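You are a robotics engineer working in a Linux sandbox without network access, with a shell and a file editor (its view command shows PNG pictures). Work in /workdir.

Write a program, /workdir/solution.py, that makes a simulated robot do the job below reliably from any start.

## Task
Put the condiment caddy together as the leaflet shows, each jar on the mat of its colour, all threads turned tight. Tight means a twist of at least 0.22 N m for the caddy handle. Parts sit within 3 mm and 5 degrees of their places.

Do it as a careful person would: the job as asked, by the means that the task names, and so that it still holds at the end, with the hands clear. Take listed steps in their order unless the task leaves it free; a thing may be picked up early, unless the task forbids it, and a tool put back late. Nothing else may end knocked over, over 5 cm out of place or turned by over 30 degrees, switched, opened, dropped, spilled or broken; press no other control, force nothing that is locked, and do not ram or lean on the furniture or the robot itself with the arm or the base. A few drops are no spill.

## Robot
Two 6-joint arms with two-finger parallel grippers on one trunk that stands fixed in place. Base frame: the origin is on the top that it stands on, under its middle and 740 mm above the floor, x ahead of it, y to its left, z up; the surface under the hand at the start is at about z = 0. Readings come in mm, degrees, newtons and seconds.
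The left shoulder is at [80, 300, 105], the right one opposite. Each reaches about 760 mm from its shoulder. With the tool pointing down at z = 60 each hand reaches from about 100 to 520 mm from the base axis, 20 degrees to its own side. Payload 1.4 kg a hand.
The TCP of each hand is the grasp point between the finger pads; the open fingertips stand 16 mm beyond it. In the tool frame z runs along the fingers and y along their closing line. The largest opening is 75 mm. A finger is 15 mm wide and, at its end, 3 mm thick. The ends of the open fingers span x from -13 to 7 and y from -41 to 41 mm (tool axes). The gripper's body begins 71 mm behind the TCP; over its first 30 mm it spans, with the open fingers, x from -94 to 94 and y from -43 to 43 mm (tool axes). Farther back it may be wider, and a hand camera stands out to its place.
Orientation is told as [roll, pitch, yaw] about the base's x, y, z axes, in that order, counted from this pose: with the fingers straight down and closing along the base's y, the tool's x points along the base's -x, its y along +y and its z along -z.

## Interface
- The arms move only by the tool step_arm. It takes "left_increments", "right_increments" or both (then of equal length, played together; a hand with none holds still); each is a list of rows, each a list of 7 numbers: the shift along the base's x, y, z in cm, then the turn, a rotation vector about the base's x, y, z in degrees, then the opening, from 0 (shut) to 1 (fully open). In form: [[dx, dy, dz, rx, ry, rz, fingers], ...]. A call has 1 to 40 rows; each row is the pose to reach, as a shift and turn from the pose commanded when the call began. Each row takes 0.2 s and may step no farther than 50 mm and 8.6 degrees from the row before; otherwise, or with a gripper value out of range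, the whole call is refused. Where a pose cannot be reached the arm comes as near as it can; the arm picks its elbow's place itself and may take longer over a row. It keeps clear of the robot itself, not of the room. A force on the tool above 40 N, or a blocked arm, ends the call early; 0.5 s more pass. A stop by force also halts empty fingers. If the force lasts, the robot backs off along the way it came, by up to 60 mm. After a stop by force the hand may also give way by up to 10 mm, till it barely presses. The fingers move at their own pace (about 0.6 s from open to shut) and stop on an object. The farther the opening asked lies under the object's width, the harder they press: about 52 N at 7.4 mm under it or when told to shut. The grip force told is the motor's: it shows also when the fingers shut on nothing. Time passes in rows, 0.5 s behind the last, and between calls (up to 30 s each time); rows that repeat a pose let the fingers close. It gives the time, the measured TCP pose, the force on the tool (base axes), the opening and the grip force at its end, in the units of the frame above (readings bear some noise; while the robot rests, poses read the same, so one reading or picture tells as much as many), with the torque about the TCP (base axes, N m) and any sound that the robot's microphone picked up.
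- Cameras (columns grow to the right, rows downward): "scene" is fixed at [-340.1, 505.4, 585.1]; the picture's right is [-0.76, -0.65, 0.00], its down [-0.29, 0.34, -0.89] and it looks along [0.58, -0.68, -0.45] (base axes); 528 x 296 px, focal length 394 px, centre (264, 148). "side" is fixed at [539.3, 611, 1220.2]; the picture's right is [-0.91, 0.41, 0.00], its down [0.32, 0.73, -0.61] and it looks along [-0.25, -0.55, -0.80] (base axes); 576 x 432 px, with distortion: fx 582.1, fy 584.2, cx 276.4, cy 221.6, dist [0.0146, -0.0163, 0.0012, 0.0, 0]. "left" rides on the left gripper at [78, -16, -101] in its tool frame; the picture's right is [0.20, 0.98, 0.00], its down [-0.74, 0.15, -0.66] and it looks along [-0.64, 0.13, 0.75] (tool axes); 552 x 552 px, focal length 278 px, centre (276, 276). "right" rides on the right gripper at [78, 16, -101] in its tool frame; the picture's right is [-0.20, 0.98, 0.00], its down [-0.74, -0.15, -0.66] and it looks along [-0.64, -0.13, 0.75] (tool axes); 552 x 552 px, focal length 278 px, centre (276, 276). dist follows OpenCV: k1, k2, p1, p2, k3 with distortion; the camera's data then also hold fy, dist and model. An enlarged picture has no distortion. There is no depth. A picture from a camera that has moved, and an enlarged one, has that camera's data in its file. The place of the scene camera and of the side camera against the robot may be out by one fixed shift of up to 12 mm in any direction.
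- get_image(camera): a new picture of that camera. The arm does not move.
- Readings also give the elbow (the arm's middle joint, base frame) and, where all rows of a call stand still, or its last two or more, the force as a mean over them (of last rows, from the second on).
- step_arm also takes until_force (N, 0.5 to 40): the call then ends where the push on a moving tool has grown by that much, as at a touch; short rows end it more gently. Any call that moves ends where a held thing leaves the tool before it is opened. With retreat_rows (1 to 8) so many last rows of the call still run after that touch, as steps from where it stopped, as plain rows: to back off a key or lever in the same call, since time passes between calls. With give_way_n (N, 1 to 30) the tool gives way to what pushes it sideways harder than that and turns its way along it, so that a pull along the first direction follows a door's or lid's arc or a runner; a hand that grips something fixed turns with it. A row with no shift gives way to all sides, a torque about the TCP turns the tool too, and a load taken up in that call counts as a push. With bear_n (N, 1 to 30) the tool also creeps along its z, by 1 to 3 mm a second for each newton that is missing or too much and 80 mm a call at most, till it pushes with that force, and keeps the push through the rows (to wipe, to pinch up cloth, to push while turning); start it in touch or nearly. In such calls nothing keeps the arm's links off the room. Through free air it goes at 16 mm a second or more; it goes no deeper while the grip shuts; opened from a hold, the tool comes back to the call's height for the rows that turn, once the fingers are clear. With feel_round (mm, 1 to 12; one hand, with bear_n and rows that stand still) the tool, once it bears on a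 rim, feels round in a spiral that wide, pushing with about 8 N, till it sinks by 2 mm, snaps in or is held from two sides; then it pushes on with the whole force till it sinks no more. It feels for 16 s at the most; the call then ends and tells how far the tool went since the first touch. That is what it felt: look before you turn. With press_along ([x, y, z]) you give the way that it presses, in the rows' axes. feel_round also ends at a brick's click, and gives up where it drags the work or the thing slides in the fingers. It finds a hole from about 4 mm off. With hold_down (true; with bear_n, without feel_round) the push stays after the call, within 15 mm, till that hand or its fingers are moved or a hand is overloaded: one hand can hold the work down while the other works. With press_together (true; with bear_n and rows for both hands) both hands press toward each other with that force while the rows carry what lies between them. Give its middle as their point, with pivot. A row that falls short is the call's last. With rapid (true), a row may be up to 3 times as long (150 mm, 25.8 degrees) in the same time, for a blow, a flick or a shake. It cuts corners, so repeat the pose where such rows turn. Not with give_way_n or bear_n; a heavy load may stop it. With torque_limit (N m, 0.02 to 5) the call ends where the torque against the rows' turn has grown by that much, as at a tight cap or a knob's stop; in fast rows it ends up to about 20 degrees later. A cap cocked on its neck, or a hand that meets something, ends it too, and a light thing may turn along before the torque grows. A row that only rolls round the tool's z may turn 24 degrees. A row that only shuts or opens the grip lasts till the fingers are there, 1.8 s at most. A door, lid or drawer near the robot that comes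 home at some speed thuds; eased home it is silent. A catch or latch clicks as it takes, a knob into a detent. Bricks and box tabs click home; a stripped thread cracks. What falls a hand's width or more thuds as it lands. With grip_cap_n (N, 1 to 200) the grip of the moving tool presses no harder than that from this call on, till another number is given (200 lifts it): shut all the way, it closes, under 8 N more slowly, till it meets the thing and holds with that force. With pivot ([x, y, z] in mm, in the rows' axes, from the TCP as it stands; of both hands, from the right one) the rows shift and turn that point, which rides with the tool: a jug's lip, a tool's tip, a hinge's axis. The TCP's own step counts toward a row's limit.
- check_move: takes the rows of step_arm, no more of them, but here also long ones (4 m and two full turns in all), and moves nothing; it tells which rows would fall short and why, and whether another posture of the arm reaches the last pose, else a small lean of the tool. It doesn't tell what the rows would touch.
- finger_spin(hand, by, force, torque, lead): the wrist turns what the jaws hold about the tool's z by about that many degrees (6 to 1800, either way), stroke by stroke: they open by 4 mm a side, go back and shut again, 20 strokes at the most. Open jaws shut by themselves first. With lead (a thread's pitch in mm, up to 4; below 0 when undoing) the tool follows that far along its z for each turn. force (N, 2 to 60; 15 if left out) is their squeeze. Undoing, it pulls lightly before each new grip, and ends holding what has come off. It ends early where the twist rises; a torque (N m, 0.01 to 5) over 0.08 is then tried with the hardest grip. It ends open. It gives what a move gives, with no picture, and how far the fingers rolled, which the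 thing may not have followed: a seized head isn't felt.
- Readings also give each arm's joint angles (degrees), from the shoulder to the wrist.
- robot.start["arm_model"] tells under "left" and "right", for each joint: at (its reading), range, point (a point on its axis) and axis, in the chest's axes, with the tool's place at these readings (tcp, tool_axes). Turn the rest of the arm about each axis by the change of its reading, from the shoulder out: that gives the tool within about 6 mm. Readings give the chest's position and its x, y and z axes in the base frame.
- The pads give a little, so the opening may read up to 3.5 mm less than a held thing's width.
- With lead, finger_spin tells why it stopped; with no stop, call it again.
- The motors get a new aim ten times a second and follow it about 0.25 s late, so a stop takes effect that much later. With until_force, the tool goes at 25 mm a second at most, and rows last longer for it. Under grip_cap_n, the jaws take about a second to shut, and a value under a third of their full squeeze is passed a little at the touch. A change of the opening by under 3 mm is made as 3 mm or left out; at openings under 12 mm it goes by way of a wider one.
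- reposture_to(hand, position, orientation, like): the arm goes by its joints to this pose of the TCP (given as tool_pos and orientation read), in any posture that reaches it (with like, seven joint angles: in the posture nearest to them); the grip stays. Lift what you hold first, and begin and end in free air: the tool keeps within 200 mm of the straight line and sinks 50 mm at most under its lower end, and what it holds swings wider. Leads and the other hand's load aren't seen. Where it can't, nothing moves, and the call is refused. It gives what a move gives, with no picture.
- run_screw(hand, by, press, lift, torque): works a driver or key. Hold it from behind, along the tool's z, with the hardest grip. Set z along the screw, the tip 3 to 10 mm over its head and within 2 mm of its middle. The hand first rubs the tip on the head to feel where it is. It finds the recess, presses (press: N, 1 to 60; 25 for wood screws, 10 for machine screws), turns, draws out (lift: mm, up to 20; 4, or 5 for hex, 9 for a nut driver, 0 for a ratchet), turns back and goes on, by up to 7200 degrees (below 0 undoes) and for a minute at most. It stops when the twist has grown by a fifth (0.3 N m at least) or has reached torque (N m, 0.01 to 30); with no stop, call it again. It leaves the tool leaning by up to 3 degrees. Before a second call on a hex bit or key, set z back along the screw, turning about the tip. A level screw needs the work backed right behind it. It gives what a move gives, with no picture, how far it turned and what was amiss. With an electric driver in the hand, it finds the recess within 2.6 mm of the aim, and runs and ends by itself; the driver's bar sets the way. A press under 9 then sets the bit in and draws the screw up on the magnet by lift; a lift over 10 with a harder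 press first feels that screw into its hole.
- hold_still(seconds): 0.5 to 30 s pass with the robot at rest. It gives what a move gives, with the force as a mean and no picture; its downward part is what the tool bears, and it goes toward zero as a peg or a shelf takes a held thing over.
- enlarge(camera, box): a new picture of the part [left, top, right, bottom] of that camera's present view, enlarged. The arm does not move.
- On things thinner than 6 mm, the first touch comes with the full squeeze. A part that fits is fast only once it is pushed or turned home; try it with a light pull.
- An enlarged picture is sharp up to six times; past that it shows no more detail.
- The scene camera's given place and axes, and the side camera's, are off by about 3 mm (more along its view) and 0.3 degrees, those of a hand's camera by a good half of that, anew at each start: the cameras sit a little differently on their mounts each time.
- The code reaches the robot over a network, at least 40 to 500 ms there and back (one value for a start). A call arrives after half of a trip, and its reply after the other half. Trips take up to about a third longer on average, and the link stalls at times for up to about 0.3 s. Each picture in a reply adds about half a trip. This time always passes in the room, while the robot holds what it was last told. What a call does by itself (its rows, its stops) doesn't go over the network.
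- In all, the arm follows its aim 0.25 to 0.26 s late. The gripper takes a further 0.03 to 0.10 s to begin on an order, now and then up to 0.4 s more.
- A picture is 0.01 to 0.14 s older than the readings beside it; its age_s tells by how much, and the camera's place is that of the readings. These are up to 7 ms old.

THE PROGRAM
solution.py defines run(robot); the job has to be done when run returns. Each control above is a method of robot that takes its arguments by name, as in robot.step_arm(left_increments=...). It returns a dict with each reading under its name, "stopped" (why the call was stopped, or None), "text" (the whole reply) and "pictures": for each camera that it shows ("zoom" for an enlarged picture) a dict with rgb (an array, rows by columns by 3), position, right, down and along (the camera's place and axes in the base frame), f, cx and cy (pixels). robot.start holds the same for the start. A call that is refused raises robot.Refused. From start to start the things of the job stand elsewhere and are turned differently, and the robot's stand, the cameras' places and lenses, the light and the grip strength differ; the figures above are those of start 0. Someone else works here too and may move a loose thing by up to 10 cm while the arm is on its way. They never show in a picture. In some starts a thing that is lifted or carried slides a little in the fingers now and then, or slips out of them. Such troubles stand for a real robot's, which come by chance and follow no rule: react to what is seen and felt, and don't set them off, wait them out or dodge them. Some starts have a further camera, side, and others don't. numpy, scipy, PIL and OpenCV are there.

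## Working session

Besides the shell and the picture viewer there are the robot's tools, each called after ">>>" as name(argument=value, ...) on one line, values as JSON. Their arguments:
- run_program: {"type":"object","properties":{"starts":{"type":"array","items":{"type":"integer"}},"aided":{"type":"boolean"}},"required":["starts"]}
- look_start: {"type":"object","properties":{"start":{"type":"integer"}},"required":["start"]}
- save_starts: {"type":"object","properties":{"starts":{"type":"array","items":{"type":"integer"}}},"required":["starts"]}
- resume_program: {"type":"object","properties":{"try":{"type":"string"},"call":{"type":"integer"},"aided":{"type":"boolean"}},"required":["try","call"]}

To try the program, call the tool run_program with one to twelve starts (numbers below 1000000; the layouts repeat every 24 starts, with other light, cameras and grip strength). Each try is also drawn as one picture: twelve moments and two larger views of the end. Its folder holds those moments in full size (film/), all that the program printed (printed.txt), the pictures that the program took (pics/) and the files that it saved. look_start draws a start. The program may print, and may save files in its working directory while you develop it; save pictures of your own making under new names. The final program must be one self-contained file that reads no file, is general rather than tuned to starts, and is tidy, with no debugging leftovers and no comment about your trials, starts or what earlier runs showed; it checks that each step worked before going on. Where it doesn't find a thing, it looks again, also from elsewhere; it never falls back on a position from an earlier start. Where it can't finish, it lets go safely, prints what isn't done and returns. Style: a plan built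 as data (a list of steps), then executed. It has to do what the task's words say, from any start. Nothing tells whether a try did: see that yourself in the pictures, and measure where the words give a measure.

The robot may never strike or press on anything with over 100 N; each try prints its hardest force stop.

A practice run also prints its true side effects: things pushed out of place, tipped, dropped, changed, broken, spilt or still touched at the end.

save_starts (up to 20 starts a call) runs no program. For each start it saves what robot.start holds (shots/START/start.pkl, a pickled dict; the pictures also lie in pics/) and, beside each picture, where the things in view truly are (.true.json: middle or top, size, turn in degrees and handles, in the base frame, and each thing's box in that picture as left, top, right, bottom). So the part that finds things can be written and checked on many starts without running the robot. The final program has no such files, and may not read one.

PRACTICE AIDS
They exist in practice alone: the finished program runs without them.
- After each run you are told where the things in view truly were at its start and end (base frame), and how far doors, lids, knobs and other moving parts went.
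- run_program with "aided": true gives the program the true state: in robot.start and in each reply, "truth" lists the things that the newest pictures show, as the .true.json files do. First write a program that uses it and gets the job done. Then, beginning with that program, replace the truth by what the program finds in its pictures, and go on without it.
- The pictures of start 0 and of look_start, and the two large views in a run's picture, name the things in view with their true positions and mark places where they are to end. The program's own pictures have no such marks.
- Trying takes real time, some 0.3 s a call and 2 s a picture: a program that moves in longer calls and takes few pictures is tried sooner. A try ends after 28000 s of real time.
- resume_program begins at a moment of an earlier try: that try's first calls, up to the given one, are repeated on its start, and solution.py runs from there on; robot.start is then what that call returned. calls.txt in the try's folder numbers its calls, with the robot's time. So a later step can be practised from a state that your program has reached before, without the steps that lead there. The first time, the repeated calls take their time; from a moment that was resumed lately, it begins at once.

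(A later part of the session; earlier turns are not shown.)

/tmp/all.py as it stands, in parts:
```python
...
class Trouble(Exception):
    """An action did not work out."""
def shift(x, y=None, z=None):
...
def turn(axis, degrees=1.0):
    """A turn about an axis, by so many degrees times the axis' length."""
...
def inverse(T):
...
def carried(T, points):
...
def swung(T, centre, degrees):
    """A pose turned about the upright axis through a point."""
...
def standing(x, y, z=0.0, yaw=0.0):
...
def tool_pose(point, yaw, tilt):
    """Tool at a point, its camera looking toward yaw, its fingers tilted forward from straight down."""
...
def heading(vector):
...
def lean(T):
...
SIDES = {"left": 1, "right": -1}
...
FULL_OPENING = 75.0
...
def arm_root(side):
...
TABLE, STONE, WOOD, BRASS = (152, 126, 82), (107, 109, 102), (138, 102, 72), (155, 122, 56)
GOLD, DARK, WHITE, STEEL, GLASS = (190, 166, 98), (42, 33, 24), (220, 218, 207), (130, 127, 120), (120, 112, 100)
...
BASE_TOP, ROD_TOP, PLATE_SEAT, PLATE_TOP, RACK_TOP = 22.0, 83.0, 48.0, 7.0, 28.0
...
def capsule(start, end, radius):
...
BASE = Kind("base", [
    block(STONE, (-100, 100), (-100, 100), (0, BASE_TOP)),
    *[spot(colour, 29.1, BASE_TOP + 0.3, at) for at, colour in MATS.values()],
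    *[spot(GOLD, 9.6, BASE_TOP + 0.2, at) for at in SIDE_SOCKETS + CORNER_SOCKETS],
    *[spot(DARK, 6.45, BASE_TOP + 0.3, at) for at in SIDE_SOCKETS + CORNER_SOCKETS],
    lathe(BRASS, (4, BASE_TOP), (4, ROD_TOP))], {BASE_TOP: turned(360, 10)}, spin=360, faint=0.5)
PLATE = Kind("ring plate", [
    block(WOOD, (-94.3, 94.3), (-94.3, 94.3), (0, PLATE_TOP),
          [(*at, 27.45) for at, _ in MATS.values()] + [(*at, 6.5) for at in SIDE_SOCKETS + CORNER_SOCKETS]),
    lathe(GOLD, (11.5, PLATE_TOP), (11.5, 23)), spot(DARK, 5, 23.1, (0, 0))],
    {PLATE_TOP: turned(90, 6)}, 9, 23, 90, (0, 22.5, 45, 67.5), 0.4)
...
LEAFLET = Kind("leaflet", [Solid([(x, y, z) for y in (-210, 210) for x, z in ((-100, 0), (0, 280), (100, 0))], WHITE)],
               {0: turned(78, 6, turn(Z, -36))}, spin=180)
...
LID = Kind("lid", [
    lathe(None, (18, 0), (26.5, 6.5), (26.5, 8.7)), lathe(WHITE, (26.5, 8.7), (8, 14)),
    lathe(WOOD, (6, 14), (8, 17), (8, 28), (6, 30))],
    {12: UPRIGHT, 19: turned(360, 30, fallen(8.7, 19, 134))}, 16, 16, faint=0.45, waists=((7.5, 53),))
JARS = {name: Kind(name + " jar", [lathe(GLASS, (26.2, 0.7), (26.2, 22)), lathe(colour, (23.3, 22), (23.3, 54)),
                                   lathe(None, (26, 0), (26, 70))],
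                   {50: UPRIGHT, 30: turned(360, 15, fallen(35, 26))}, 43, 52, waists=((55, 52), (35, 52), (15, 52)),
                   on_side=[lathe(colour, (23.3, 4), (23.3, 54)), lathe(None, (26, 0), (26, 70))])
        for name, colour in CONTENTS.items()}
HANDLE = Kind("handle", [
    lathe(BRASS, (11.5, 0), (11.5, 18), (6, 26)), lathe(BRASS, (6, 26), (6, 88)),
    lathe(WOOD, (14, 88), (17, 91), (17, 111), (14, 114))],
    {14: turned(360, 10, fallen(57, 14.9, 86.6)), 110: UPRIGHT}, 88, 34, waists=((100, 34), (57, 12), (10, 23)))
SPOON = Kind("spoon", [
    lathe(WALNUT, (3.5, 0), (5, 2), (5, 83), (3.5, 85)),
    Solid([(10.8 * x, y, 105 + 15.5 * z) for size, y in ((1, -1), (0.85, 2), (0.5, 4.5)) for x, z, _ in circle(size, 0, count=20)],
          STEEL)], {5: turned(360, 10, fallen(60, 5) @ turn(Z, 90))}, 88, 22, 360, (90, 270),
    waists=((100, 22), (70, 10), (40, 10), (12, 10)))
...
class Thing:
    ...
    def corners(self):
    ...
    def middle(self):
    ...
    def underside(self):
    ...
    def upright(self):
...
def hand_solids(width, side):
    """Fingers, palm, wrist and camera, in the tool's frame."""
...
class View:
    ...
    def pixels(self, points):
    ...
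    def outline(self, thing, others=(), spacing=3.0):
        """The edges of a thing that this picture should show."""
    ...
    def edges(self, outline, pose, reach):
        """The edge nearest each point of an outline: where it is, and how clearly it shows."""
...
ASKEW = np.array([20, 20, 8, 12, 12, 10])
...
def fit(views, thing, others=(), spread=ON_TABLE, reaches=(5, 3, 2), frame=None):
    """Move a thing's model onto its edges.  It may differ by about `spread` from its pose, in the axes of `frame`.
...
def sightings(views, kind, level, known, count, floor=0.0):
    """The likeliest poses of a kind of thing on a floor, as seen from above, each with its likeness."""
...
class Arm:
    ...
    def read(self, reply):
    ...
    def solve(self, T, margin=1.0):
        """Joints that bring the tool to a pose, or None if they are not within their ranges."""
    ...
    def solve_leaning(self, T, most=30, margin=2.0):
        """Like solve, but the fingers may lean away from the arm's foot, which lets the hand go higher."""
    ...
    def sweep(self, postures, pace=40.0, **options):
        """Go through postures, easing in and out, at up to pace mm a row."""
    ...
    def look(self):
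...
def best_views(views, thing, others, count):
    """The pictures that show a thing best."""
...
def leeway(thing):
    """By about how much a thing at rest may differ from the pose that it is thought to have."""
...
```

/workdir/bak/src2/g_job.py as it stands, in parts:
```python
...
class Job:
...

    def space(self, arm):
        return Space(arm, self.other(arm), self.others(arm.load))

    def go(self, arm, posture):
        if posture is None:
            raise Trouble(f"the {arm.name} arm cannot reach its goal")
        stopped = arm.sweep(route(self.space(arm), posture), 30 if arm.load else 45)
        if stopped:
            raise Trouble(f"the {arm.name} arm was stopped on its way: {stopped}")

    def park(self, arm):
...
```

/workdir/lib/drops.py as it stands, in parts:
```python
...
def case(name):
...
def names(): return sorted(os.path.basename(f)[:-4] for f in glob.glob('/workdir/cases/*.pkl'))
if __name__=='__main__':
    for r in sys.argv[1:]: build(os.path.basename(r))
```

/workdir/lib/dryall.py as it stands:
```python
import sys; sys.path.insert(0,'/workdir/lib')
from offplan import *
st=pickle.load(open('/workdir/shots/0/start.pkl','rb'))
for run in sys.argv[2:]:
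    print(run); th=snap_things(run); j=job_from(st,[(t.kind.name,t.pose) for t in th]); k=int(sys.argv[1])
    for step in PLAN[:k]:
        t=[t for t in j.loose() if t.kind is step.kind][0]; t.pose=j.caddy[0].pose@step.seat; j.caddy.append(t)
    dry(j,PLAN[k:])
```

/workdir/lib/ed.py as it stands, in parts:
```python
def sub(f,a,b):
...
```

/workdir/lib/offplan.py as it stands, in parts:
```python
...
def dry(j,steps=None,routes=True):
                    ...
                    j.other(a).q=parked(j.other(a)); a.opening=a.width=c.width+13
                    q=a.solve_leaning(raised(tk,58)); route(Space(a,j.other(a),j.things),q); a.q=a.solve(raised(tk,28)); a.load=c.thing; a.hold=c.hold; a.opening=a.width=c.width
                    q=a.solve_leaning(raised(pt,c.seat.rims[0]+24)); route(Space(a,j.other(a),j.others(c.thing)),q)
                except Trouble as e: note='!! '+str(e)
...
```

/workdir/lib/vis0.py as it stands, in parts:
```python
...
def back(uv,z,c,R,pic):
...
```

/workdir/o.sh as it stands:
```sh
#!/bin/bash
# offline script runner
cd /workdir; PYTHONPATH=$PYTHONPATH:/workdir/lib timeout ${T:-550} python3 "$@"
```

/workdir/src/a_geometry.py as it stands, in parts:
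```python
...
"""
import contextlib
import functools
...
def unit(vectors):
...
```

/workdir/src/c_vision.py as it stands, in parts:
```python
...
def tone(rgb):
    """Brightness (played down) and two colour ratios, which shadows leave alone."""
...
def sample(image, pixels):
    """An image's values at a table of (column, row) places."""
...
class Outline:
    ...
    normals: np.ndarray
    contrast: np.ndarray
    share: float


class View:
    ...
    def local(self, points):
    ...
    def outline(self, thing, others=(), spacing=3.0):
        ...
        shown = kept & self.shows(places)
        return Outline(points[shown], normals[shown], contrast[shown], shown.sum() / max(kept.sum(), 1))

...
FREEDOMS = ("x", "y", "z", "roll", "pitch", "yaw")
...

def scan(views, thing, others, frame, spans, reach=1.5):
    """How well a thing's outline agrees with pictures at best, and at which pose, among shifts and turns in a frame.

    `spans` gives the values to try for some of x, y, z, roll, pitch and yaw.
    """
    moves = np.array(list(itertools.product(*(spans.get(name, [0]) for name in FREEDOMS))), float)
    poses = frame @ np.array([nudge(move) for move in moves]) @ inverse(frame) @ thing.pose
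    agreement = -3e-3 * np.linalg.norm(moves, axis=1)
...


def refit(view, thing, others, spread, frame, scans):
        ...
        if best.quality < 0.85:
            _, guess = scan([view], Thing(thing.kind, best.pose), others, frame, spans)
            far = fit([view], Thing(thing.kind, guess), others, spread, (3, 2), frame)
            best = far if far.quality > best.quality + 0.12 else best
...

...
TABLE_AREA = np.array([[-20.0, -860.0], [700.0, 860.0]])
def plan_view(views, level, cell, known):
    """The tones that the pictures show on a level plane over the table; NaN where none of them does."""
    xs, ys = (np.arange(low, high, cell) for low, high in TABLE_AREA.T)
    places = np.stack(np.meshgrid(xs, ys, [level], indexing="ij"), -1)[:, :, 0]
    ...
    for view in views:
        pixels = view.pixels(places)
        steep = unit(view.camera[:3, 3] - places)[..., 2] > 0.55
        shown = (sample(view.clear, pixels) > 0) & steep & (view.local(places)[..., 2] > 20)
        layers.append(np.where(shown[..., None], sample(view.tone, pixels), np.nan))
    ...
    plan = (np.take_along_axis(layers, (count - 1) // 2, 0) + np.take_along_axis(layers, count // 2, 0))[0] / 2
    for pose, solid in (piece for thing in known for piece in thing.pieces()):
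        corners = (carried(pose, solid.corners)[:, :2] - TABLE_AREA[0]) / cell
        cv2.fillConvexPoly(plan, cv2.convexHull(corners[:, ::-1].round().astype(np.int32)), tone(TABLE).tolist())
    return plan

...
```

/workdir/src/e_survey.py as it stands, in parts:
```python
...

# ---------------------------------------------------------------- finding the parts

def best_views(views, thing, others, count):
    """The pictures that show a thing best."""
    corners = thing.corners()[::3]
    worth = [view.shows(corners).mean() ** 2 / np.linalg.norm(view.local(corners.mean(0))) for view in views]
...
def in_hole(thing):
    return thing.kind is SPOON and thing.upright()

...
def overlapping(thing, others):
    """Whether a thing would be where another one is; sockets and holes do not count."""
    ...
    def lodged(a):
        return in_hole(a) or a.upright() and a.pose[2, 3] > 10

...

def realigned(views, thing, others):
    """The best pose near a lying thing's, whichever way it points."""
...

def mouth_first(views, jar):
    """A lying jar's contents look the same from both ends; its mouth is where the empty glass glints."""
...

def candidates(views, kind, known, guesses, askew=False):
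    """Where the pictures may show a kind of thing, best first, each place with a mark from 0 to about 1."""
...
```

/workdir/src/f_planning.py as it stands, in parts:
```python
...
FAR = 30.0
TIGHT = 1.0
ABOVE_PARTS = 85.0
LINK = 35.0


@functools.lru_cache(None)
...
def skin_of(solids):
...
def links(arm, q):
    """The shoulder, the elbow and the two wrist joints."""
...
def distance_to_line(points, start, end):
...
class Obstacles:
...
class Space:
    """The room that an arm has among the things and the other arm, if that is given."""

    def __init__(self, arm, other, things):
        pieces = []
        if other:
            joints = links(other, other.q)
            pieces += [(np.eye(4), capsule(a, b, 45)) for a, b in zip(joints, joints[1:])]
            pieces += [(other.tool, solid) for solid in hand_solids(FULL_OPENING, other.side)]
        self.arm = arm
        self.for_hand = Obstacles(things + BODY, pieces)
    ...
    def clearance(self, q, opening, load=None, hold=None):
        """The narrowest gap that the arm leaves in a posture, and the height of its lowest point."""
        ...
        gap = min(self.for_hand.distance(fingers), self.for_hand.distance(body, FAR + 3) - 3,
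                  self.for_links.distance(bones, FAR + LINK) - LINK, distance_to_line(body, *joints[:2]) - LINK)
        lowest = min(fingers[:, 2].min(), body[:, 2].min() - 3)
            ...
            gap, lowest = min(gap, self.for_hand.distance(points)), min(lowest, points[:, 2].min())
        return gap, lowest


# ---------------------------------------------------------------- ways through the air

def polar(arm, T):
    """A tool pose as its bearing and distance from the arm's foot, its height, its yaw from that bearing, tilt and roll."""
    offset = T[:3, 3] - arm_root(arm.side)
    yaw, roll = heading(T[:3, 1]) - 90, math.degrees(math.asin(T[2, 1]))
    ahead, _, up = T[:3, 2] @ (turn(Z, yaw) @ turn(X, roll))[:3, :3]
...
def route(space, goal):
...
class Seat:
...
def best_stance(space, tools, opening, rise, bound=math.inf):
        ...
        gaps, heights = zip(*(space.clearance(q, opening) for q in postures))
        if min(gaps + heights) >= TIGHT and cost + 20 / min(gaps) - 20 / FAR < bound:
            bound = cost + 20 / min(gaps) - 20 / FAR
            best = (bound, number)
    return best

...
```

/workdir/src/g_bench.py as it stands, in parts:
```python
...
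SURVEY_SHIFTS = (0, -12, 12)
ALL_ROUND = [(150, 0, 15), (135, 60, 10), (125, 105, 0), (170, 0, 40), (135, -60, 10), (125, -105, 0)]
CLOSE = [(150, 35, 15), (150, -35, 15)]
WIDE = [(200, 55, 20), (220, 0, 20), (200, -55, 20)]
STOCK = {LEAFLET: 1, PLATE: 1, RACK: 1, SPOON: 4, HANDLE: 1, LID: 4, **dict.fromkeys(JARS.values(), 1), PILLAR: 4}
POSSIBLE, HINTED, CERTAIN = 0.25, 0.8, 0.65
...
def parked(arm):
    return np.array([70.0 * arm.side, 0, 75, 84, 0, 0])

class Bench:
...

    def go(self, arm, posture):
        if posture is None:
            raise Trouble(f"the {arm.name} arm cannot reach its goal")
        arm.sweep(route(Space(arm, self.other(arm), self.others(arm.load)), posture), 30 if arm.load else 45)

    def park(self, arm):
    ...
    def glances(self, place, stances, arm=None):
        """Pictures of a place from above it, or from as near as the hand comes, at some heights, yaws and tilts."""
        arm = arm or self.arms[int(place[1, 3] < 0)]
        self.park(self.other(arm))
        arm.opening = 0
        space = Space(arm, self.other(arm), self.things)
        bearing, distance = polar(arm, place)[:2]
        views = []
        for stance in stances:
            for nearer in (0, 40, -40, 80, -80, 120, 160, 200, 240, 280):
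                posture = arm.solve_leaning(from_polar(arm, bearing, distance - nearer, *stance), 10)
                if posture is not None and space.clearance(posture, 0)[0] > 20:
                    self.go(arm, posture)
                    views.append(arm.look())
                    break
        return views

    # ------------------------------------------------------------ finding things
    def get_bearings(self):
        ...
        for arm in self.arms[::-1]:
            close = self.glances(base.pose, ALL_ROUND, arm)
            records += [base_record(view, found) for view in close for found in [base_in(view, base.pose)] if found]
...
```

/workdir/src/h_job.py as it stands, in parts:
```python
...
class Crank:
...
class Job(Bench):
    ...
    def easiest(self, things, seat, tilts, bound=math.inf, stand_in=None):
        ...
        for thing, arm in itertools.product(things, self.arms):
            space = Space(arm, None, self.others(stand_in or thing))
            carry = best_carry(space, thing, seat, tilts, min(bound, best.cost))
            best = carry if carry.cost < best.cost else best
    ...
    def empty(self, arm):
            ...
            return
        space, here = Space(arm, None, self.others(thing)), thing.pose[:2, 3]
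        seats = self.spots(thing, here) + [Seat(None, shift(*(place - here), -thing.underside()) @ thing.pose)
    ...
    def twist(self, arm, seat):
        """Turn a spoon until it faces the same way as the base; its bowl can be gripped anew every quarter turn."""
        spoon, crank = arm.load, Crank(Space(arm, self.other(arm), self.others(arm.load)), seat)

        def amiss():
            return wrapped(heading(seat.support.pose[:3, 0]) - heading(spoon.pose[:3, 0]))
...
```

```bash
cd /workdir && cat lib/ed.py && cat > /tmp/e.py <<'E'
from ed import sub
F='src/f_planning.py'; G='src/g_bench.py'; H='src/h_job.py'; C='src/c_vision.py'; E_='src/e_survey.py'
sub(F,'''LINK = 35.0
''','''LINK = 35.0
KEEP_OUT = 72.0
''')
sub(F,'''    """The room that an arm has among the things and the other arm, if that is given."""

    def __init__(self, arm, other, things):
        pieces = []
        if other:
            joints = links(other, other.q)
            pieces += [(np.eye(4), capsule(a, b, 45)) for a, b in zip(joints, joints[1:])]
            pieces += [(other.tool, solid) for solid in hand_solids(FULL_OPENING, other.side)]
''','''    """The room that an arm has among some things, with the other arm in a posture."""

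    def __init__(self, arm, things, other, posture):
        joints = links(other, posture)
        pieces = [(np.eye(4), capsule(a, b, 48)) for a, b in zip(joints, joints[1:])]
        pieces += [(other.tool_at(posture), solid) for solid in hand_solids(FULL_OPENING, other.side)]
''')
sub(F,'''distance_to_line(body, *joints[:2]) - LINK)''','''distance_to_line(body, *joints[:2]) - LINK - 5)''')
sub(F,'''        return gap, lowest

''','''        return gap, lowest

    def trespass(self, q, opening):
        """How far the hand comes into the zones round the arms' mounting plates, where the robot may hold it back."""
        hand = carried(self.arm.tool_at(q), skin_of(hand_solids(round(opening), self.arm.side)))
        middles = [arm_root(side) * (1, 1, 0) for side in SIDES.values()]
        return max(KEEP_OUT - min(distance_to_line(hand, middle - 75 * Y, middle + 75 * Y) for middle in middles), 0)

''')
sub(F,'''        if min(gaps + heights) >= TIGHT and cost + 20 / min(gaps) - 20 / FAR < bound:
            bound = cost + 20 / min(gaps) - 20 / FAR
            best = (bound, number)
''','''        if min(gaps + heights) >= TIGHT:
            cost += 20 / min(gaps) - 20 / FAR + space.trespass(postures[0], opening) / 2
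            if cost < bound:
                bound, best = cost, (cost, number)
''')
sub(G,'''ALL_ROUND = [(150, 0, 15), (135, 60, 10), (125, 105, 0), (170, 0, 40), (135, -60, 10), (125, -105, 0)]
CLOSE = [(150, 35, 15), (150, -35, 15)]
WIDE = [(200, 55, 20), (220, 0, 20), (200, -55, 20)]
''','''CAMERA, SIGHT = np.array([78, 0, -101]), np.array([-0.35, 0, 0.93])
ALL_ROUND = [(245, 0, 12), (240, 60, 8), (230, 105, 0), (280, 0, 30), (240, -60, 8), (230, -105, 0)]
CLOSE = [(240, 70, 5), (240, 0, 10), (240, -70, 5)]
WIDE = [(330, 95, 5), (330, 0, 0), (330, -95, 5), (330, -95, -20)]
''')
sub(G,'''np.array([70.0 * arm.side, 0, 75, 84, 0, 0])''','''np.array([85.0 * arm.side, 25, 45, 84, 0, 0])''')
sub(G,'''    def go(self, arm, posture):
        if posture is None:
            raise Trouble(f"the {arm.name} arm cannot reach its goal")
        arm.sweep(route(Space(arm, self.other(arm), self.others(arm.load)), posture), 30 if arm.load else 45)
''','''    def space(self, arm):
        return Space(arm, self.others(arm.load), self.other(arm), self.other(arm).q)

    def go(self, arm, posture):
        if posture is None:
            raise Trouble(f"the {arm.name} arm cannot reach its goal")
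        arm.sweep(route(self.space(arm), posture), 30 if arm.load else 45)
        if math.dist(arm.tool[:3, 3], arm.tool_at(posture)[:3, 3]) > 25:
            raise Trouble(f"the {arm.name} arm has been held back")
''')
sub(G,'''        """Pictures of a place from above it, or from as near as the hand comes, at some heights, yaws and tilts."""
        arm = arm or self.arms[int(place[1, 3] < 0)]
        self.park(self.other(arm))
        arm.opening = 0
        space = Space(arm, self.other(arm), self.things)
        bearing, distance = polar(arm, place)[:2]
        views = []
        for stance in stances:
            for nearer in (0, 40, -40, 80, -80, 120, 160, 200, 240, 280):
                posture = arm.solve_leaning(from_polar(arm, bearing, distance - nearer, *stance), 10)
                if posture is not None and space.clearance(posture, 0)[0] > 20:
                    self.go(arm, posture)
                    views.append(arm.look())
                    break
        return views
''','''        """Pictures of a place at some ranges, yaws and tilts; more slanted or a little beyond it where need be."""
        arm = arm or self.arms[int(place[1] < 0)]
        self.park(self.other(arm))
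        arm.opening = 0
        space, views = self.space(arm), []
        outward = standing(*place, heading(place - arm_root(arm.side)))
        for span, yaw, tilt in stances:
            tool = tool_pose(0 * Z, yaw, tilt) @ shift(-CAMERA - span * SIGHT)
            for beyond, slant in itertools.product((0, 50, 100, 150), range(0, 46, 5)):
                posture = arm.solve(outward @ shift(beyond * X) @ turn(Y, -slant) @ tool, 2)
                if posture is not None and space.clearance(posture, 0)[0] > 20:
                    self.go(arm, posture)
                    views.append(arm.look())
                    break
        return views
''')
sub(G,'self.glances(base.pose, ALL_ROUND, arm)','self.glances(carried(base.pose, BASE_TOP * Z), ALL_ROUND, arm)')
sub(H,'''            space = Space(arm, None, self.others(stand_in or thing))
''','''            space = Space(arm, self.others(stand_in or thing), self.other(arm), parked(self.other(arm)))
''')
sub(H,'space, here = Space(arm, None, self.others(thing)), thing.pose[:2, 3]','space, here = self.space(arm), thing.pose[:2, 3]')
sub(H,'Crank(Space(arm, self.other(arm), self.others(arm.load)), seat)\n\n','Crank(self.space(arm), seat)\n\n')
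sub(H,'Crank(Space(arm, self.other(arm), self.others(arm.load)), seat)','Crank(self.space(arm), seat)')
sub(C,'''def scan(views, thing, others, frame, spans, reach=1.5):
    """How well a thing's outline agrees with pictures at best, and at which pose, among shifts and turns in a frame.

    `spans` gives the values to try for some of x, y, z, roll, pitch and yaw.
    """
    moves = np.array(list(itertools.product(*(spans.get(name, [0]) for name in FREEDOMS))), float)
''','''def moves_over(**spans):
    """All shifts and turns that some values for x, y, z, roll, pitch and yaw make up."""
    return np.array(list(itertools.product(*(spans.get(name, [0]) for name in FREEDOMS))), float)


def scan(views, thing, others, frame, moves, reach=1.5):
    """How well a thing's outline agrees with pictures at best, and at which pose, among shifts and turns in a frame."""
''')
sub(C,'others, frame, spans)\n            far','others, frame, moves_over(**spans))\n            far')
sub(C,'''    contrast: np.ndarray
    share: float''','''    contrast: np.ndarray
    owners: np.ndarray
    share: float''')
sub(C,'contrast[shown], shown.sum()','contrast[shown], inner[shown], shown.sum()')
E
./o.sh /tmp/e.py; sed -i 's/route(Space(a,j.other(a),j.things),q)/route(j.space(a),q)/; s/route(Space(a,j.other(a),j.others(c.thing)),q)/route(j.space(a),q)/' lib/offplan.py; ./o.sh lib/dryall.py 0 025_start9 025_start11 | cut -c1-130
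```

```text
def sub(f,a,b):
    f='/workdir/src/'+f if '/' not in f else f
    s=open(f).read(); assert s.count(a)>=1,(f,a); open(f,'w').write(s.replace(a,b))
025_start9
   pillar 1         l 4.9 [303.  37.  10.] [266.   3.  10.]  3.2s 0.4s 
   pillar 2         l 5.9 [522.  -1.  20.] [170.  31.  20.]  2.2s 0.3s 
   pillar 3         r 4.7 [487. -19.  20.] [469.  -7.  20.]  1.8s 0.4s !! the right arm finds no clear way
   pillar 4         l 6.7 [428.  54.  20.] [120.  29.  20.]  1.3s 0.4s 
   ring plate       l 2.8 [489.  -0.  20.] [189. -42.  20.]  0.2s 0.4s 
   green jar        l 1.7 [272.   4.   0.] [134.  17.   0.]  0.3s 0.3s 
   brown jar        l 1.5 [285.   6.   0.] [220.  -5.   0.]  0.2s 0.2s 
   red jar          l 2.2 [362. -45.   0.] [181.  -0.   0.]  0.4s 0.3s 
   white jar        l 1.7 [424.   4.  10.] [250.   1.  10.]  0.2s 0.3s 
   lid on the green l 1.5 [311.  -3.  -0.] [134.   2.   0.]  0.8s 0.4s 
   lid on the brown l 1.6 [264.   5.  -0.] [220.  -5.   0.]  1.2s 0.4s 
   lid on the red j l 4.5 [466. -36.  20.] [178.  -0.  20.]  0.9s 0.4s 
   lid on the white r 5.9 [186. -22.  30.] [520.  -4.  30.]  0.3s 0.2s !! the right arm finds no clear way
   spoon 1          l 9.8 [468.  44.  30.] [250.   0.  30.]  1.8s 0.3s 
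   spoon 2          r 10.2 [374. -24.  31.] [505.   1.  30.]  1.5s 0.3s !! the right arm finds no clear way
   spoon 3          r 14.8 [391. -30.  51.] [601.  10.  50.]  2.1s 0.2s 
   spoon 4          r 2.8 [415. -34.  20.] [443.  -2.  20.]  0.3s 0.2s 
   handle           r 11.6 [320.  57.  20.] [ 255. -114.  -66.] spot [150. -60.] 5.8s 0.4s 
   handle           l 3.0 [367.   1.  30.] [187.  -4.  30.]  0.1s 0.3s 
  total 31s
025_start11
   pillar 1         r 3.2 [155. -28.   0.] [226.  -5.   0.]  1.0s 0.4s 
   pillar 2         r 3.9 [351.  -6.  -0.] [114. -39.   0.]  1.2s 0.3s 
   pillar 3         r 3.5 [413.  -3.   0.] [272.   5.   0.]  0.6s 0.4s 
   pillar 4         r 7.0 [518.  27.  20.] [187. -20.  20.]  0.3s 0.3s 
   ring plate       r 4.3 [547.  -7.  30.] [188.  31.  30.]  0.2s 0.4s 
   green jar        r 2.1 [378.  -7.   0.] [142. -16.   0.]  0.2s 0.2s 
   brown jar        r 4.2 [505.  -2.  20.] [166. -33.  20.]  0.3s 0.3s 
   red jar          r 3.2 [456. -33.  10.] [228.  -1.  10.]  0.4s 0.3s 
   white jar        r 1.9 [408.  -8.  10.] [246.  -7.  10.]  0.3s 0.2s 
   lid on the green r 1.5 [394.  -2.  -0.] [142.  -1.   0.]  0.9s 0.6s 
   lid on the brown r 1.6 [298.   6.   0.] [168.  -3.   0.]  0.7s 0.3s 
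   lid on the red j r 1.6 [293.   7.  -0.] [230.  -1.   0.]  0.4s 0.4s 
   lid on the white r 2.9 [417. -74.   0.] [247.  -7.   0.]  0.5s 0.3s 
   spoon 1          r 7.5 [404.  42.  11.] [164.  -6.  10.]  1.3s 0.3s 
   spoon 2          r 2.9 [433.  46.  20.] [294.   4.  20.]  0.6s 0.3s 
   spoon 3          r 22.8 [376.  37.  21.] [107. -27.  20.]  3.8s 0.2s 
   spoon 4          r 2.6 [353.  32.  10.] [269.  -8.  10.]  0.4s 0.2s 
   handle           r 9.0 [331.  30. -15.] [413.   0.  71.] spot [270.  60.] 5.2s 1.4s 
   handle           r 2.9 [413.   0.  30.] [188.   1.  30.]  0.1s 0.2s 
  total 26s
```

```bash
cd /workdir && ./o.sh lib/dryall.py 0 026_start33 | cut -c1-130 | grep -E '!!|spoon|total' ; cat > lib/find1.py <<'E'
from drops import *
SCATTER=np.random.default_rng(0).normal(size=(1200,6))*[12,12,10,14,14,14]
def homed(views,thing,others):
    mid=thing.middle()
    starts=[swung(thing.pose,mid,a) for a in ((0,) if thing.upright() else (0,180) if thing.kind in(SPOON,HANDLE) else range(0,360,45))]
    ag,pose=max((scan(views,Thing(thing.kind,p),others,shift(mid),SCATTER,3.5) for p in starts),key=lambda x:x[0])
    for size,reach in ((.7,3),(.4,2.5),(.2,2)):
        t=Thing(thing.kind,pose); ag,pose=scan(views,t,others,shift(t.middle()),np.r_[np.zeros((1,6)),SCATTER*size],reach)
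    return ag,pose
def gaps(thing,others):
    points=carried(thing.pose,skin_of(tuple(thing.kind.solids)))
    g=np.min([points[:,2]]+[s.distance(carried(inverse(p),points)) for o in others for p,s in o.pieces() if not s.flat and np.linalg.norm(carried(p,s.middle)-thing.middle())<s.radius+150],axis=0)
    touch=points[g<4,:2]
    off=-cv2.pointPolygonTest(cv2.convexHull(np.float32(touch)),tuple(map(float,thing.middle()[:2])),True) if len(touch) else 99
    return g.min(),off
def colours(views,thing,others):
    out={}; qs=[]; vis=[]
    for v in views:
        r=fit([v],thing,others,np.minimum(leeway(thing),1.5),(3,2)); t=Thing(thing.kind,r.pose); o=v.outline(t,others); qs.append(r.quality)
        if len(o.points)<3: continue
        vis.append(len(o.points)/max(len(v.outline(t).points),1))
        e,c=v.edges(o,t.pose,2); m=c*(np.abs(((e-v.pixels(carried(t.pose,o.points)))*o.normals).sum(1))<1.6)
        cols=[s.colour for _,s in t.pieces() if s.colour]
        for k,x in zip(o.owners,m): out.setdefault(cols[k],[]).append(x)
    return np.array(qs),[(len(x),round(float(np.mean(x)),2)) for x in out.values()],np.mean(vis or [0])
if __name__=='__main__':
  np.set_printoptions(precision=2)
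  for name in sys.argv[1:]:
    job,lost,V,tr=case('026_start'+name); kind=lost.kind; t0=time.time(); print(name,kind.name,tr and tr['centre'],tr and tr['tilt'])
    V=V[:3]+[v for v in V[3:] if abs(v.q[5])>95 and abs(abs(v.q[4])-25)<3][:20]
    G=[]
    for floor in (0,12,26,40,55):
        blank=[t for t in job.things if t.corners()[:,2].max()>floor+8 and not (t.kind is BASE and floor>20 and floor<30) and not (t.kind in(BASE,PLATE) and floor>45)]
        for level in kind.rests:
            G+=[(l,p,floor) for l,p in sightings(V,kind,level,blank,3,floor) if l>0.3]
    R=[]
    for l,p,floor in G:
        t=Thing(kind,p); ch=best_views(V,t,job.things,5)
        if len(ch)<2: continue
        ag,t.pose=homed(ch,t,job.things); t.pose=fit(ch,t,job.things,ASKEW,(5,3,2),shift(t.middle())).pose
        R.append((ag,l,floor,t,ch))
    for ag,l,floor,t,ch in sorted(R,key=lambda x:-x[0])[:7]:
        q,c,vis=colours(ch,t,job.things); g,off=gaps(t,job.things)
        print('   ','TRUE ' if tr and np.linalg.norm(t.middle()-tr['centre'])<12 else 'false','ag%.2f lk%.2f f%d'%(ag,l,floor),t.middle().round(),'lean',round(lean(t.pose)),'q%.2f'%q.mean(),c,'vis%.2f gap%.0f off%.0f'%(vis,g,off))
    print('    %d guesses %.0fs'%(len(G),time.time()-t0),flush=True)
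E
(./o.sh lib/find1.py 24_540 25_96 26_235 27_142 > /tmp/o1 2>&1 &  ./o.sh lib/find1.py 30_240 34_582 33_518 28_452 24_366 > /tmp/o2 2>&1; wait); cat /tmp/o1 /tmp/o2
```

```text
   spoon 1          l 9.3 [468.  44.  30.] [250.   0.  30.]  1.7s 0.4s 
   spoon 2          r 10.9 [374. -24.  31.] [505.   1.  30.]  1.9s 0.2s 
   spoon 3          r 15.2 [390. -30.  51.] [601.  10.  50.]  2.1s 0.1s 
   spoon 4          r 2.8 [415. -34.  21.] [443.  -2.  20.]  0.3s 0.2s 
  total 34s
24_540 spoon [435.0, -436.0, 31.0] 80
    false ag0.40 lk0.48 f40 [ 586. -149.   24.] lean 110 q0.00 [(23, 0.48)] vis0.09 gap-43 off-5
    false ag0.38 lk0.49 f0 [ 467. -494.   15.] lean 110 q0.63 [(154, 0.64)] vis0.56 gap-8 off3
    false ag0.37 lk0.47 f12 [ 464. -489.   18.] lean 106 q0.62 [(182, 0.63)] vis0.62 gap-10 off-5
    false ag0.25 lk0.47 f40 [ 629. -164.   44.] lean 74 q0.26 [(32, 0.32)] vis0.14 gap-20 off-2
    false ag0.24 lk0.50 f26 [ 210. -283.   10.] lean 93 q0.26 [(155, 0.31), (36, 0.0)] vis0.66 gap-3 off33
    false ag0.20 lk0.46 f12 [ 675. -119.    3.] lean 84 q0.14 [(126, 0.14), (4, 0.0)] vis0.60 gap-3 off-3
    false ag0.19 lk0.48 f26 [ 414. -448.   28.] lean 89 q0.37 [(176, 0.4), (121, 0.41)] vis0.79 gap-2 off-6
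    15 guesses 15s
25_96 pillar [391.0, -411.0, 50.0] 0
    false ag0.77 lk0.51 f0 [ 164. -254.   20.] lean 3 q0.73 [(55, 0.96)] vis0.50 gap-2 off-9
    false ag0.73 lk0.49 f0 [ 463. -243.   18.] lean 2 q0.59 [(56, 0.94)] vis0.46 gap-5 off-9
    false ag0.69 lk0.48 f26 [ 463. -243.   18.] lean 1 q0.59 [(48, 0.98)] vis0.42 gap-5 off-9
    TRUE  ag0.61 lk0.53 f55 [ 389. -411.   49.] lean 1 q0.86 [(153, 0.88)] vis0.99 gap-1 off-3
    TRUE  ag0.60 lk0.61 f40 [ 389. -411.   49.] lean 1 q0.89 [(154, 0.9)] vis0.99 gap-1 off-3
    TRUE  ag0.58 lk0.64 f26 [ 389. -411.   49.] lean 1 q0.91 [(146, 0.89)] vis1.00 gap-1 off-3
    false ag0.56 lk0.48 f12 [ 463. -243.   18.] lean 1 q0.60 [(55, 0.92)] vis0.45 gap-5 off-9
    30 guesses 29s
26_235 ring plate [372.0, 403.0, 16.0] 3
    TRUE  ag0.41 lk0.53 f12 [373. 403.  16.] lean 3 q0.80 [(2172, 0.83), (148, 0.9), (54, 0.7)] vis1.00 gap-2 off-34
    TRUE  ag0.41 lk0.55 f26 [373. 403.  16.] lean 3 q0.80 [(2172, 0.83), (148, 0.89), (54, 0.7)] vis1.00 gap-2 off-34
    TRUE  ag0.41 lk0.49 f40 [373. 403.  16.] lean 3 q0.80 [(2173, 0.83), (148, 0.9), (54, 0.7)] vis1.00 gap-2 off-34
    TRUE  ag0.40 lk0.52 f0 [373. 403.  16.] lean 3 q0.80 [(2172, 0.83), (148, 0.89), (54, 0.7)] vis1.00 gap-2 off-34
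    false ag0.24 lk0.42 f0 [304. 349.  16.] lean 3 q0.39 [(1814, 0.46), (136, 0.01), (49, 0.01)] vis0.92 gap-15 off-83
    false ag0.23 lk0.42 f26 [303. 350.  14.] lean 3 q0.40 [(1919, 0.46), (146, 0.02), (52, 0.0)] vis0.92 gap-14 off-83
    TRUE  ag0.20 lk0.46 f55 [373. 404.  15.] lean 5 q0.76 [(2040, 0.81), (130, 0.95), (49, 0.7)] vis0.99 gap-3 off-2
    15 guesses 36s
27_142 pillar [353.0, -281.0, 37.0] 90
    false ag0.73 lk0.59 f26 [462. -10.  19.] lean 4 q0.56 [(46, 0.94)] vis0.40 gap-3 off-9
    false ag0.71 lk0.47 f0 [462. -11.  23.] lean 1 q0.98 [(96, 0.97)] vis0.80 gap-1 off-9
    false ag0.69 lk0.52 f12 [462. -11.  22.] lean 3 q0.96 [(76, 0.97)] vis0.66 gap-1 off-9
    TRUE  ag0.63 lk0.59 f26 [ 353. -281.   36.] lean 92 q1.00 [(191, 1.0)] vis1.00 gap-1 off-8
    false ag0.63 lk0.57 f12 [308. 176.   9.] lean 95 q0.56 [(46, 0.96)] vis0.33 gap-2 off-9
    TRUE  ag0.63 lk0.55 f40 [ 353. -281.   36.] lean 92 q1.00 [(193, 1.0)] vis1.00 gap-1 off-7
    false ag0.59 lk0.49 f12 [ 299. -215.    8.] lean 9 q0.28 [(30, 0.7)] vis0.30 gap-14 off-9
    30 guesses 26s
30_240 ring plate [440.0, 512.0, 51.0] 26
    TRUE  ag0.60 lk0.47 f26 [436. 514.  45.] lean 26 q0.94 [(1726, 0.98), (145, 0.95), (45, 0.48)] vis1.00 gap1 off-13
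    TRUE  ag0.59 lk0.47 f55 [436. 514.  45.] lean 26 q0.94 [(1726, 0.97), (145, 0.95), (45, 0.46)] vis1.00 gap1 off-13
    TRUE  ag0.59 lk0.48 f12 [436. 514.  45.] lean 26 q0.94 [(1726, 0.97), (145, 0.95), (45, 0.46)] vis1.00 gap1 off-13
    TRUE  ag0.58 lk0.46 f40 [436. 514.  45.] lean 26 q0.94 [(1726, 0.97), (145, 0.95), (45, 0.46)] vis1.00 gap1 off-13
    TRUE  ag0.44 lk0.49 f0 [436. 514.  45.] lean 26 q0.94 [(1726, 0.97), (145, 0.95), (45, 0.48)] vis1.00 gap1 off-13
    false ag0.21 lk0.40 f40 [493. 460.   7.] lean 26 q0.43 [(1405, 0.5), (119, 0.06), (39, 0.02)] vis0.99 gap-38 off1
    false ag0.20 lk0.42 f12 [493. 459.   9.] lean 24 q0.43 [(1444, 0.48), (119, 0.09), (41, 0.02)] vis0.99 gap-33 off5
    15 guesses 36s
34_582 spoon [197.0, -289.0, 23.0] 94
    false ag0.81 lk0.47 f55 [ 413. -245.   50.] lean 105 q0.28 [(11, 0.97), (6, 0.5)] vis0.09 gap-23 off6
    false ag0.49 lk0.50 f26 [ 362. -358.    6.] lean 91 q0.75 [(104, 0.67), (43, 1.0)] vis0.56 gap-1 off-4
    false ag0.43 lk0.59 f12 [ 362. -358.    6.] lean 91 q0.74 [(105, 0.67), (49, 0.92)] vis0.60 gap-1 off-4
    false ag0.37 lk0.49 f40 [ 274. -100.   52.] lean 94 q0.63 [(56, 0.57), (9, 1.0)] vis0.41 gap-3 off-3
    false ag0.34 lk0.46 f55 [ 359. -111.   65.] lean 119 q0.41 [(31, 0.42), (11, 0.0)] vis0.72 gap1 off-4
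    false ag0.23 lk0.47 f55 [ 233. -103.   51.] lean 95 q0.48 [(62, 0.49), (30, 0.0)] vis0.65 gap-3 off15
    false ag0.17 lk0.50 f12 [ 323. -394.   23.] lean 91 q0.18 [(106, 0.3), (69, 0.08)] vis0.85 gap7 off99
    15 guesses 5s
33_518 spoon [355.0, 177.0, 5.0] 90
    TRUE  ag0.58 lk0.54 f0 [353. 176.   6.] lean 86 q0.95 [(164, 0.96), (50, 0.96)] vis0.71 gap0 off15
    TRUE  ag0.56 lk0.54 f12 [353. 176.   6.] lean 86 q0.94 [(163, 0.96), (50, 0.99)] vis0.71 gap1 off15
    TRUE  ag0.54 lk0.50 f40 [353. 176.   6.] lean 86 q0.95 [(164, 0.96), (49, 0.91)] vis0.71 gap1 off21
    false ag0.45 lk0.53 f55 [326. 323.  51.] lean 100 q0.55 [(54, 0.67), (12, 0.0)] vis0.56 gap-3 off16
    false ag0.36 lk0.51 f55 [323. 243.  54.] lean 90 q0.62 [(111, 0.78), (30, 0.0)] vis0.52 gap-3 off-3
    false ag0.34 lk0.52 f26 [343. -17.   3.] lean 71 q0.31 [(9, 0.76), (34, 0.28)] vis0.42 gap-16 off2
    false ag0.30 lk0.51 f40 [363.   5.  11.] lean 82 q0.46 [(61, 0.8), (49, 0.04)] vis0.76 gap-6 off7
    15 guesses 5s
28_452 lid [314.0, -608.0, 15.0] 0
    TRUE  ag0.70 lk0.55 f0 [ 315. -608.   16.] lean 2 q0.95 [(151, 1.0), (58, 0.93)] vis1.00 gap1 off-18
    TRUE  ag0.69 lk0.63 f26 [ 315. -608.    4.] lean 177 q1.00 [(152, 1.0)] vis1.00 gap-12 off-7
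    TRUE  ag0.68 lk0.55 f12 [ 315. -608.   16.] lean 2 q0.96 [(152, 1.0), (59, 0.93)] vis1.00 gap1 off-18
    TRUE  ag0.68 lk0.52 f26 [ 315. -608.   16.] lean 2 q0.96 [(151, 1.0), (58, 0.93)] vis1.00 gap1 off-18
    TRUE  ag0.63 lk0.62 f0 [ 315. -608.    4.] lean 177 q1.00 [(152, 1.0)] vis1.00 gap-12 off-7
    TRUE  ag0.61 lk0.63 f12 [ 315. -608.    4.] lean 177 q1.00 [(151, 1.0)] vis1.00 gap-12 off-7
    TRUE  ag0.55 lk0.60 f40 [ 315. -608.    4.] lean 177 q1.00 [(152, 1.0)] vis1.00 gap-12 off-7
    30 guesses 12s
24_366 lid None None
    false ag0.66 lk0.57 f26 [ 466. -368.   31.] lean 87 q0.53 [(74, 0.68), (19, 0.0)] vis0.38 gap-9 off-5
    false ag0.66 lk0.63 f26 [ 566. -121.   28.] lean 92 q0.95 [(50, 0.96)] vis0.30 gap-19 off-9
    false ag0.64 lk0.60 f40 [ 471. -306.   31.] lean 105 q0.56 [(41, 0.95)] vis0.17 gap-16 off-11
    false ag0.64 lk0.60 f40 [ 574. -134.   22.] lean 130 q0.25 [(25, 0.84)] vis0.16 gap-37 off-18
    false ag0.62 lk0.43 f0 [ 442. -432.   19.] lean 32 q0.94 [(133, 0.95), (87, 0.93)] vis0.84 gap-1 off-15
    false ag0.56 lk0.47 f26 [ 442. -432.   18.] lean 32 q0.92 [(134, 0.95), (79, 0.89)] vis0.75 gap-1 off-16
    false ag0.53 lk0.50 f12 [ 442. -432.   19.] lean 33 q0.93 [(137, 0.94), (75, 0.89)] vis0.77 gap-1 off-16
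    30 guesses 29s
```

```bash
cd /workdir && cat > /tmp/e.py <<'E'
from ed import sub
F='src/f_planning.py'; G='src/g_bench.py'; H='src/h_job.py'; C='src/c_vision.py'; S='src/e_survey.py'
sub(C,'''    """The tones that the pictures show on a level plane over the table; NaN where none of them does."""
''','''    """The tones that the pictures show on a level plane, with the known things taken out; NaN where none shows it."""
    above = [carried(pose, solid.corners) for thing in known for pose, solid in thing.pieces()]
    above = [np.maximum(corners, (-np.inf, -np.inf, level)) for corners in above if corners[:, 2].max() > level - 2]
''')
sub(C,'''        pixels = view.pixels(places)
        steep = unit(view.camera[:3, 3] - places)[..., 2] > 0.55
        shown = (sample(view.clear, pixels) > 0)''','''        pixels, clear = view.pixels(places), view.clear.copy()
        for corners in above:
            if view.local(corners)[:, 2].max() > 20:
                cv2.fillConvexPoly(clear, cv2.convexHull(view.pixels(corners).astype(np.int32)), 0)
        steep = unit(view.camera[:3, 3] - places)[..., 2] > 0.55
        shown = (sample(clear, pixels) > 0)''')
sub(C,'''    for pose, solid in (piece for thing in known for piece in thing.pieces()):
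        corners = (carried(pose, solid.corners)[:, :2] - TABLE_AREA[0]) / cell
        cv2.fillConvexPoly(plan, cv2.convexHull(corners[:, ::-1].round().astype(np.int32)), tone(TABLE).tolist())
''','''    for corners in above:
        cells = ((corners[:, :2] - TABLE_AREA[0]) / cell).round().astype(np.int32)
        cv2.fillConvexPoly(plan, cv2.convexHull(cells[:, ::-1]), tone(TABLE).tolist())
''')
s=open(S).read()
a=s.index('def realigned('); b=s.index('def mouth_first(')
s=s[:a]+'''def plausible(thing, others):
    """Whether a thing could rest there: on the table or on something, and inside nothing."""
    if thing.underside() < -5 or overlapping(thing, others):
        return False
    return thing.underside() < 5 or Obstacles(others).distance(carried(thing.pose, skin_of(tuple(thing.kind.solids)))) < 5


def homed_in(views, thing, others):
    """The best pose round a thing's, however it leans and points, picked from ever closer scatters of poses."""
    angles = (0,) if thing.upright() else range(0, 360, 45 if thing.kind in (LID, *JARS.values()) else 180)
    trials = [Thing(thing.kind, swung(thing.pose, thing.middle(), angle)) for angle in angles]
    for size, reach in ((1, 3.5), (0.7, 3), (0.4, 2.5), (0.2, 2)):
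        scans = [scan(views, each, others, shift(each.middle()), size * SCATTER, reach) for each in trials]
        trials = [Thing(thing.kind, max(scans, key=lambda pair: pair[0])[1])]
    return fit(views, trials[0], others, ASKEW, frame=shift(trials[0].middle())).pose


def evidence(views, thing, others):
    """How clearly pictures show a thing, from 0 to 0.8.  Each of its colours has to show; what is hidden counts against it."""
    colours = [solid.colour for _, solid in thing.pieces() if solid.colour]
    shown, expected = collections.Counter(), collections.Counter()
    for view in views:
        seen = Thing(thing.kind, fit([view], thing, others, np.minimum(leeway(thing), 1.5), (3, 2)).pose)
        outline = view.outline(seen, others)
        for owner in view.outline(seen).owners:
            expected[colours[owner]] += 0.25
        if len(outline.points):
            edges, clearness = view.edges(outline, seen.pose, 2)
            near = np.linalg.norm(edges - view.pixels(carried(seen.pose, outline.points)), axis=1) < 1.6
            for owner, mark in zip(outline.owners, clearness * near):
                shown[colours[owner]] += mark
                expected[colours[owner]] += 1
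    shares = [(shown[colour] + 0.5) / (count + 2) for colour, count in expected.items() if colour != GLASS]
    return float(np.prod(shares) ** (1 / len(shares))) if shares else 0.0


'''+s[b:]
a=s.index('def candidates(')
s=s[:a]+'''def examined(views, guess, others, askew):
    """A mark for a guess, and the thing as it fits the pictures: in the guessed attitude or, if askew, in any."""
    kind, views = guess.kind, best_views(views, guess, others, 5)
    poses = [fit(views, guess, others, leeway(guess), (40, 20, 10, 5, 3) if kind is LEAFLET else (6, 4, 3, 2)).pose]
    if askew and len(views) > 1 and not in_hole(guess):
        poses.append(homed_in(views, guess, others))
    best = (0.0, guess)
    for thing in (Thing(kind, pose) for pose in poses):
        if kind.on_side and not thing.upright():
            thing.pose = mouth_first(views, thing)
        mark = evidence(views, thing, others) * len(views) / (len(views) + 0.3) if plausible(thing, others) else 0
        best = (mark, thing) if mark > best[0] * 1.1 else best
    return best


def candidates(views, kind, known, guesses, askew=False):
    """Where the pictures may show a kind of thing, best first, each place with its mark."""
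    guesses = [Thing(kind, pose) for likeness, pose in guesses if likeness > 0.3]
    return sorted((examined(views, guess, known, askew) for guess in guesses if not overlapping(guess, known)),
                  key=lambda pair: -pair[0])
'''
s=s.replace('''# ---------------------------------------------------------------- finding the parts
''','''# ---------------------------------------------------------------- finding the parts

SCATTER = np.r_[np.zeros((1, 6)), np.random.default_rng(0).normal(size=(1200, 6)) * [12, 12, 10, 14, 14, 14]]

''').replace("return thing.kind is SPOON and thing.upright()","return thing.kind is SPOON and lean(thing.pose) < 12").replace("a.pose[2, 3] > 10","a.pose[2, 3] > 6")
open(S,'w').write(s)
sub('src/a_geometry.py','import contextlib','import collections\nimport contextlib')
E
./o.sh /tmp/e.py; cat > lib/find2.py <<'E'
from drops import *
FLOORS=(0,12,26,40,55)
def run(name):
    job,lost,V,tr=case(name); kind=lost.kind; t0=time.time()
    V=V[:4]+[v for v in V[4:] if abs(v.q[5])>95 and abs(abs(v.q[4])-25)<3][:20]
    G=[g for floor in FLOORS for level in kind.rests for g in sightings(V,kind,level,job.things,4,floor)]; t1=time.time()
    R=candidates(V,kind,job.things,G,True); out=[]; seen=[]
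    for m,t in R:
        if m>0.1 and all(np.linalg.norm(t.middle()-s)>8 for s in seen):
            seen.append(t.middle()); out.append(('T' if tr and np.linalg.norm(t.middle()-tr['centre'])<12 else 'f')+'%.2f'%m+str(t.middle().round().astype(int))+'l%d'%lean(t.pose))
    print(name[4:],kind.name[:5],tr and tr['tilt'],len(V),'v %.0f+%.0fs'%(t1-t0,time.time()-t1),*out[:3],flush=True)
if __name__=='__main__':
    N=[n for n in names() if any(a in n for a in sys.argv[2:])]
    for n in N[int(sys.argv[1])::2]: run(n)
E
cat > both.sh <<'E'
#!/bin/bash
s=$1; shift; (./o.sh $s 0 "$@" > /tmp/o1 2>&1 & ./o.sh $s 1 "$@" > /tmp/o2 2>&1; wait); cat /tmp/o1 /tmp/o2
E
chmod +x both.sh; ./both.sh lib/find2.py 026 | sort
```

```text
start24_185 green None 4 v 2+30s f0.58[ 275 -221   57]l5 f0.38[ 270 -225   74]l13 f0.28[ 269 -222   65]l110
start24_220 brown 0 4 v 2+21s f0.53[ 361 -220   73]l2 T0.52[ 362 -219   58]l6 f0.40[ 383 -214   60]l93
start24_251 red j 0 4 v 2+44s T0.42[ 254 -410   35]l0 T0.34[ 253 -405   41]l9 f0.29[ 359 -224   70]l2
start24_366 lid None 24 v 8+39s f0.62[ 441 -432   19]l32 f0.41[ 446 -421   40]l123 f0.39[ 438 -425   34]l123
start24_540 spoon 80 23 v 4+16s f0.22[ 234 -321   58]l82 f0.11[ 409 -197   60]l89
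start25_96 pilla 0 24 v 8+19s T0.67[ 389 -411   49]l1 f0.51[ 389 -413   31]l8 f0.44[ 198 -873    8]l83
start26_235 ring  3 24 v 4+51s T0.60[373 403  16]l3 f0.13[319 473  21]l0
start27_101 pilla 90 4 v 1+15s T0.72[309 176   9]l89 f0.57[449   0  33]l0 f0.52[ 291 -185   30]l44
start27_142 pilla 90 24 v 7+22s T0.75[ 353 -281   36]l92 f0.40[ 352 -270   48]l0 T0.37[ 354 -289   34]l0
start28_192 ring  11 4 v 1+33s T0.68[431  20  23]l10 f0.16[368  28  36]l6
start28_248 green None 4 v 2+30s f0.53[379 -67  58]l5 f0.47[383 -66  51]l0 f0.29[376 -71  64]l107
start28_280 brown 90 4 v 2+31s T0.65[355 347  26]l88 f0.33[294 -90  83]l87 f0.31[328 -72  61]l0
start28_352 red j 0 4 v 2+32s T0.38[ 234 -304   35]l0 f0.26[ 274 -107   40]l29 f0.24[291 -79  65]l13
start28_403 white 0 4 v 2+21s T0.50[ 301 -168   57]l10 T0.48[ 300 -163   65]l8 f0.45[ 493 -236   54]l35
start28_452 lid 0 4 v 2+16s T0.72[ 315 -609   16]l0 f0.19[ 352 -744   18]l125 f0.16[ 237 -771   17]l148
start28_500 lid 0 4 v 1+19s f0.68[202 191  17]l1 f0.34[ 290 -131   85]l153 f0.33[198 182  20]l133
start28_651 spoon 90 4 v 1+5s f0.15[ 386 -197   60]l89 f0.13[ 417 -198   64]l89
start30_240 ring  26 24 v 4+51s T0.57[436 514  45]l25 f0.13[443 524  25]l0 f0.10[381 577  54]l0
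start30_97 pilla 90 4 v 1+13s T0.71[285   3   8]l88 f0.39[ 177 -162   38]l26 f0.34[278  14  22]l0
start33_180 ring  10 4 v 1+35s T0.57[350 255  25]l10 f0.13[265 264  41]l0
start33_224 green None 4 v 2+37s f0.48[184 263  60]l11 f0.35[190 264  78]l13 f0.28[190 259  55]l93
start33_258 brown 0 4 v 2+23s f0.53[277 263  73]l0 T0.51[283 265  53]l16 f0.39[304 272  49]l98
start33_293 red j 0 4 v 2+50s T0.56[190 174  58]l6 f0.38[201 175  51]l88 f0.30[188 174  70]l105
start33_324 white 0 4 v 2+36s f0.37[488 169  60]l52 f0.34[272 171  47]l0 T0.31[486 169  26]l90
start33_463 spoon 0 4 v 2+4s f0.26[501 246  14]l82 f0.23[ 341 -391   31]l90 f0.18[ 368 -425    5]l89
start33_518 spoon 90 4 v 2+10s T0.64[353 176   6]l86 f0.20[335 166  45]l90 f0.14[365 263   5]l89
start34_128 pilla 90 4 v 2+10s T0.69[ 126 -144    7]l89 f0.39[ 445 -209   33]l77 f0.31[ 165 -255   35]l90
start34_231 green None 4 v 2+31s f0.57[ 238 -636   40]l2 f0.31[ 236 -629   52]l89 f0.31[ 239 -619   57]l97
start34_336 lid None 4 v 2+17s f0.39[177 -59  41]l0 f0.22[ 492 -330   52]l126 f0.21[ 501 -343   41]l0
start34_371 lid 0 4 v 2+19s f0.27[ 502 -420   56]l132 f0.26[ 516 -351   21]l15 f0.17[ 471 -109   63]l129
start34_403 lid 14 4 v 2+7s f0.38[ 496 -350   16]l29 f0.20[466 -98  32]l134 f0.17[ 495 -341   27]l0
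start34_443 lid 0 4 v 2+12s T0.72[ 490 -664   15]l0 T0.30[ 485 -659   22]l121
start34_537 spoon 90 4 v 1+10s T0.51[ 361 -357    3]l90 f0.35[ 375 -321   58]l92 f0.13[ 443 -223   60]l90
start34_582 spoon 94 4 v 1+8s f0.42[ 192 -293    5]l89 f0.31[ 232 -292   26]l83 f0.24[401 -89  48]l96
```

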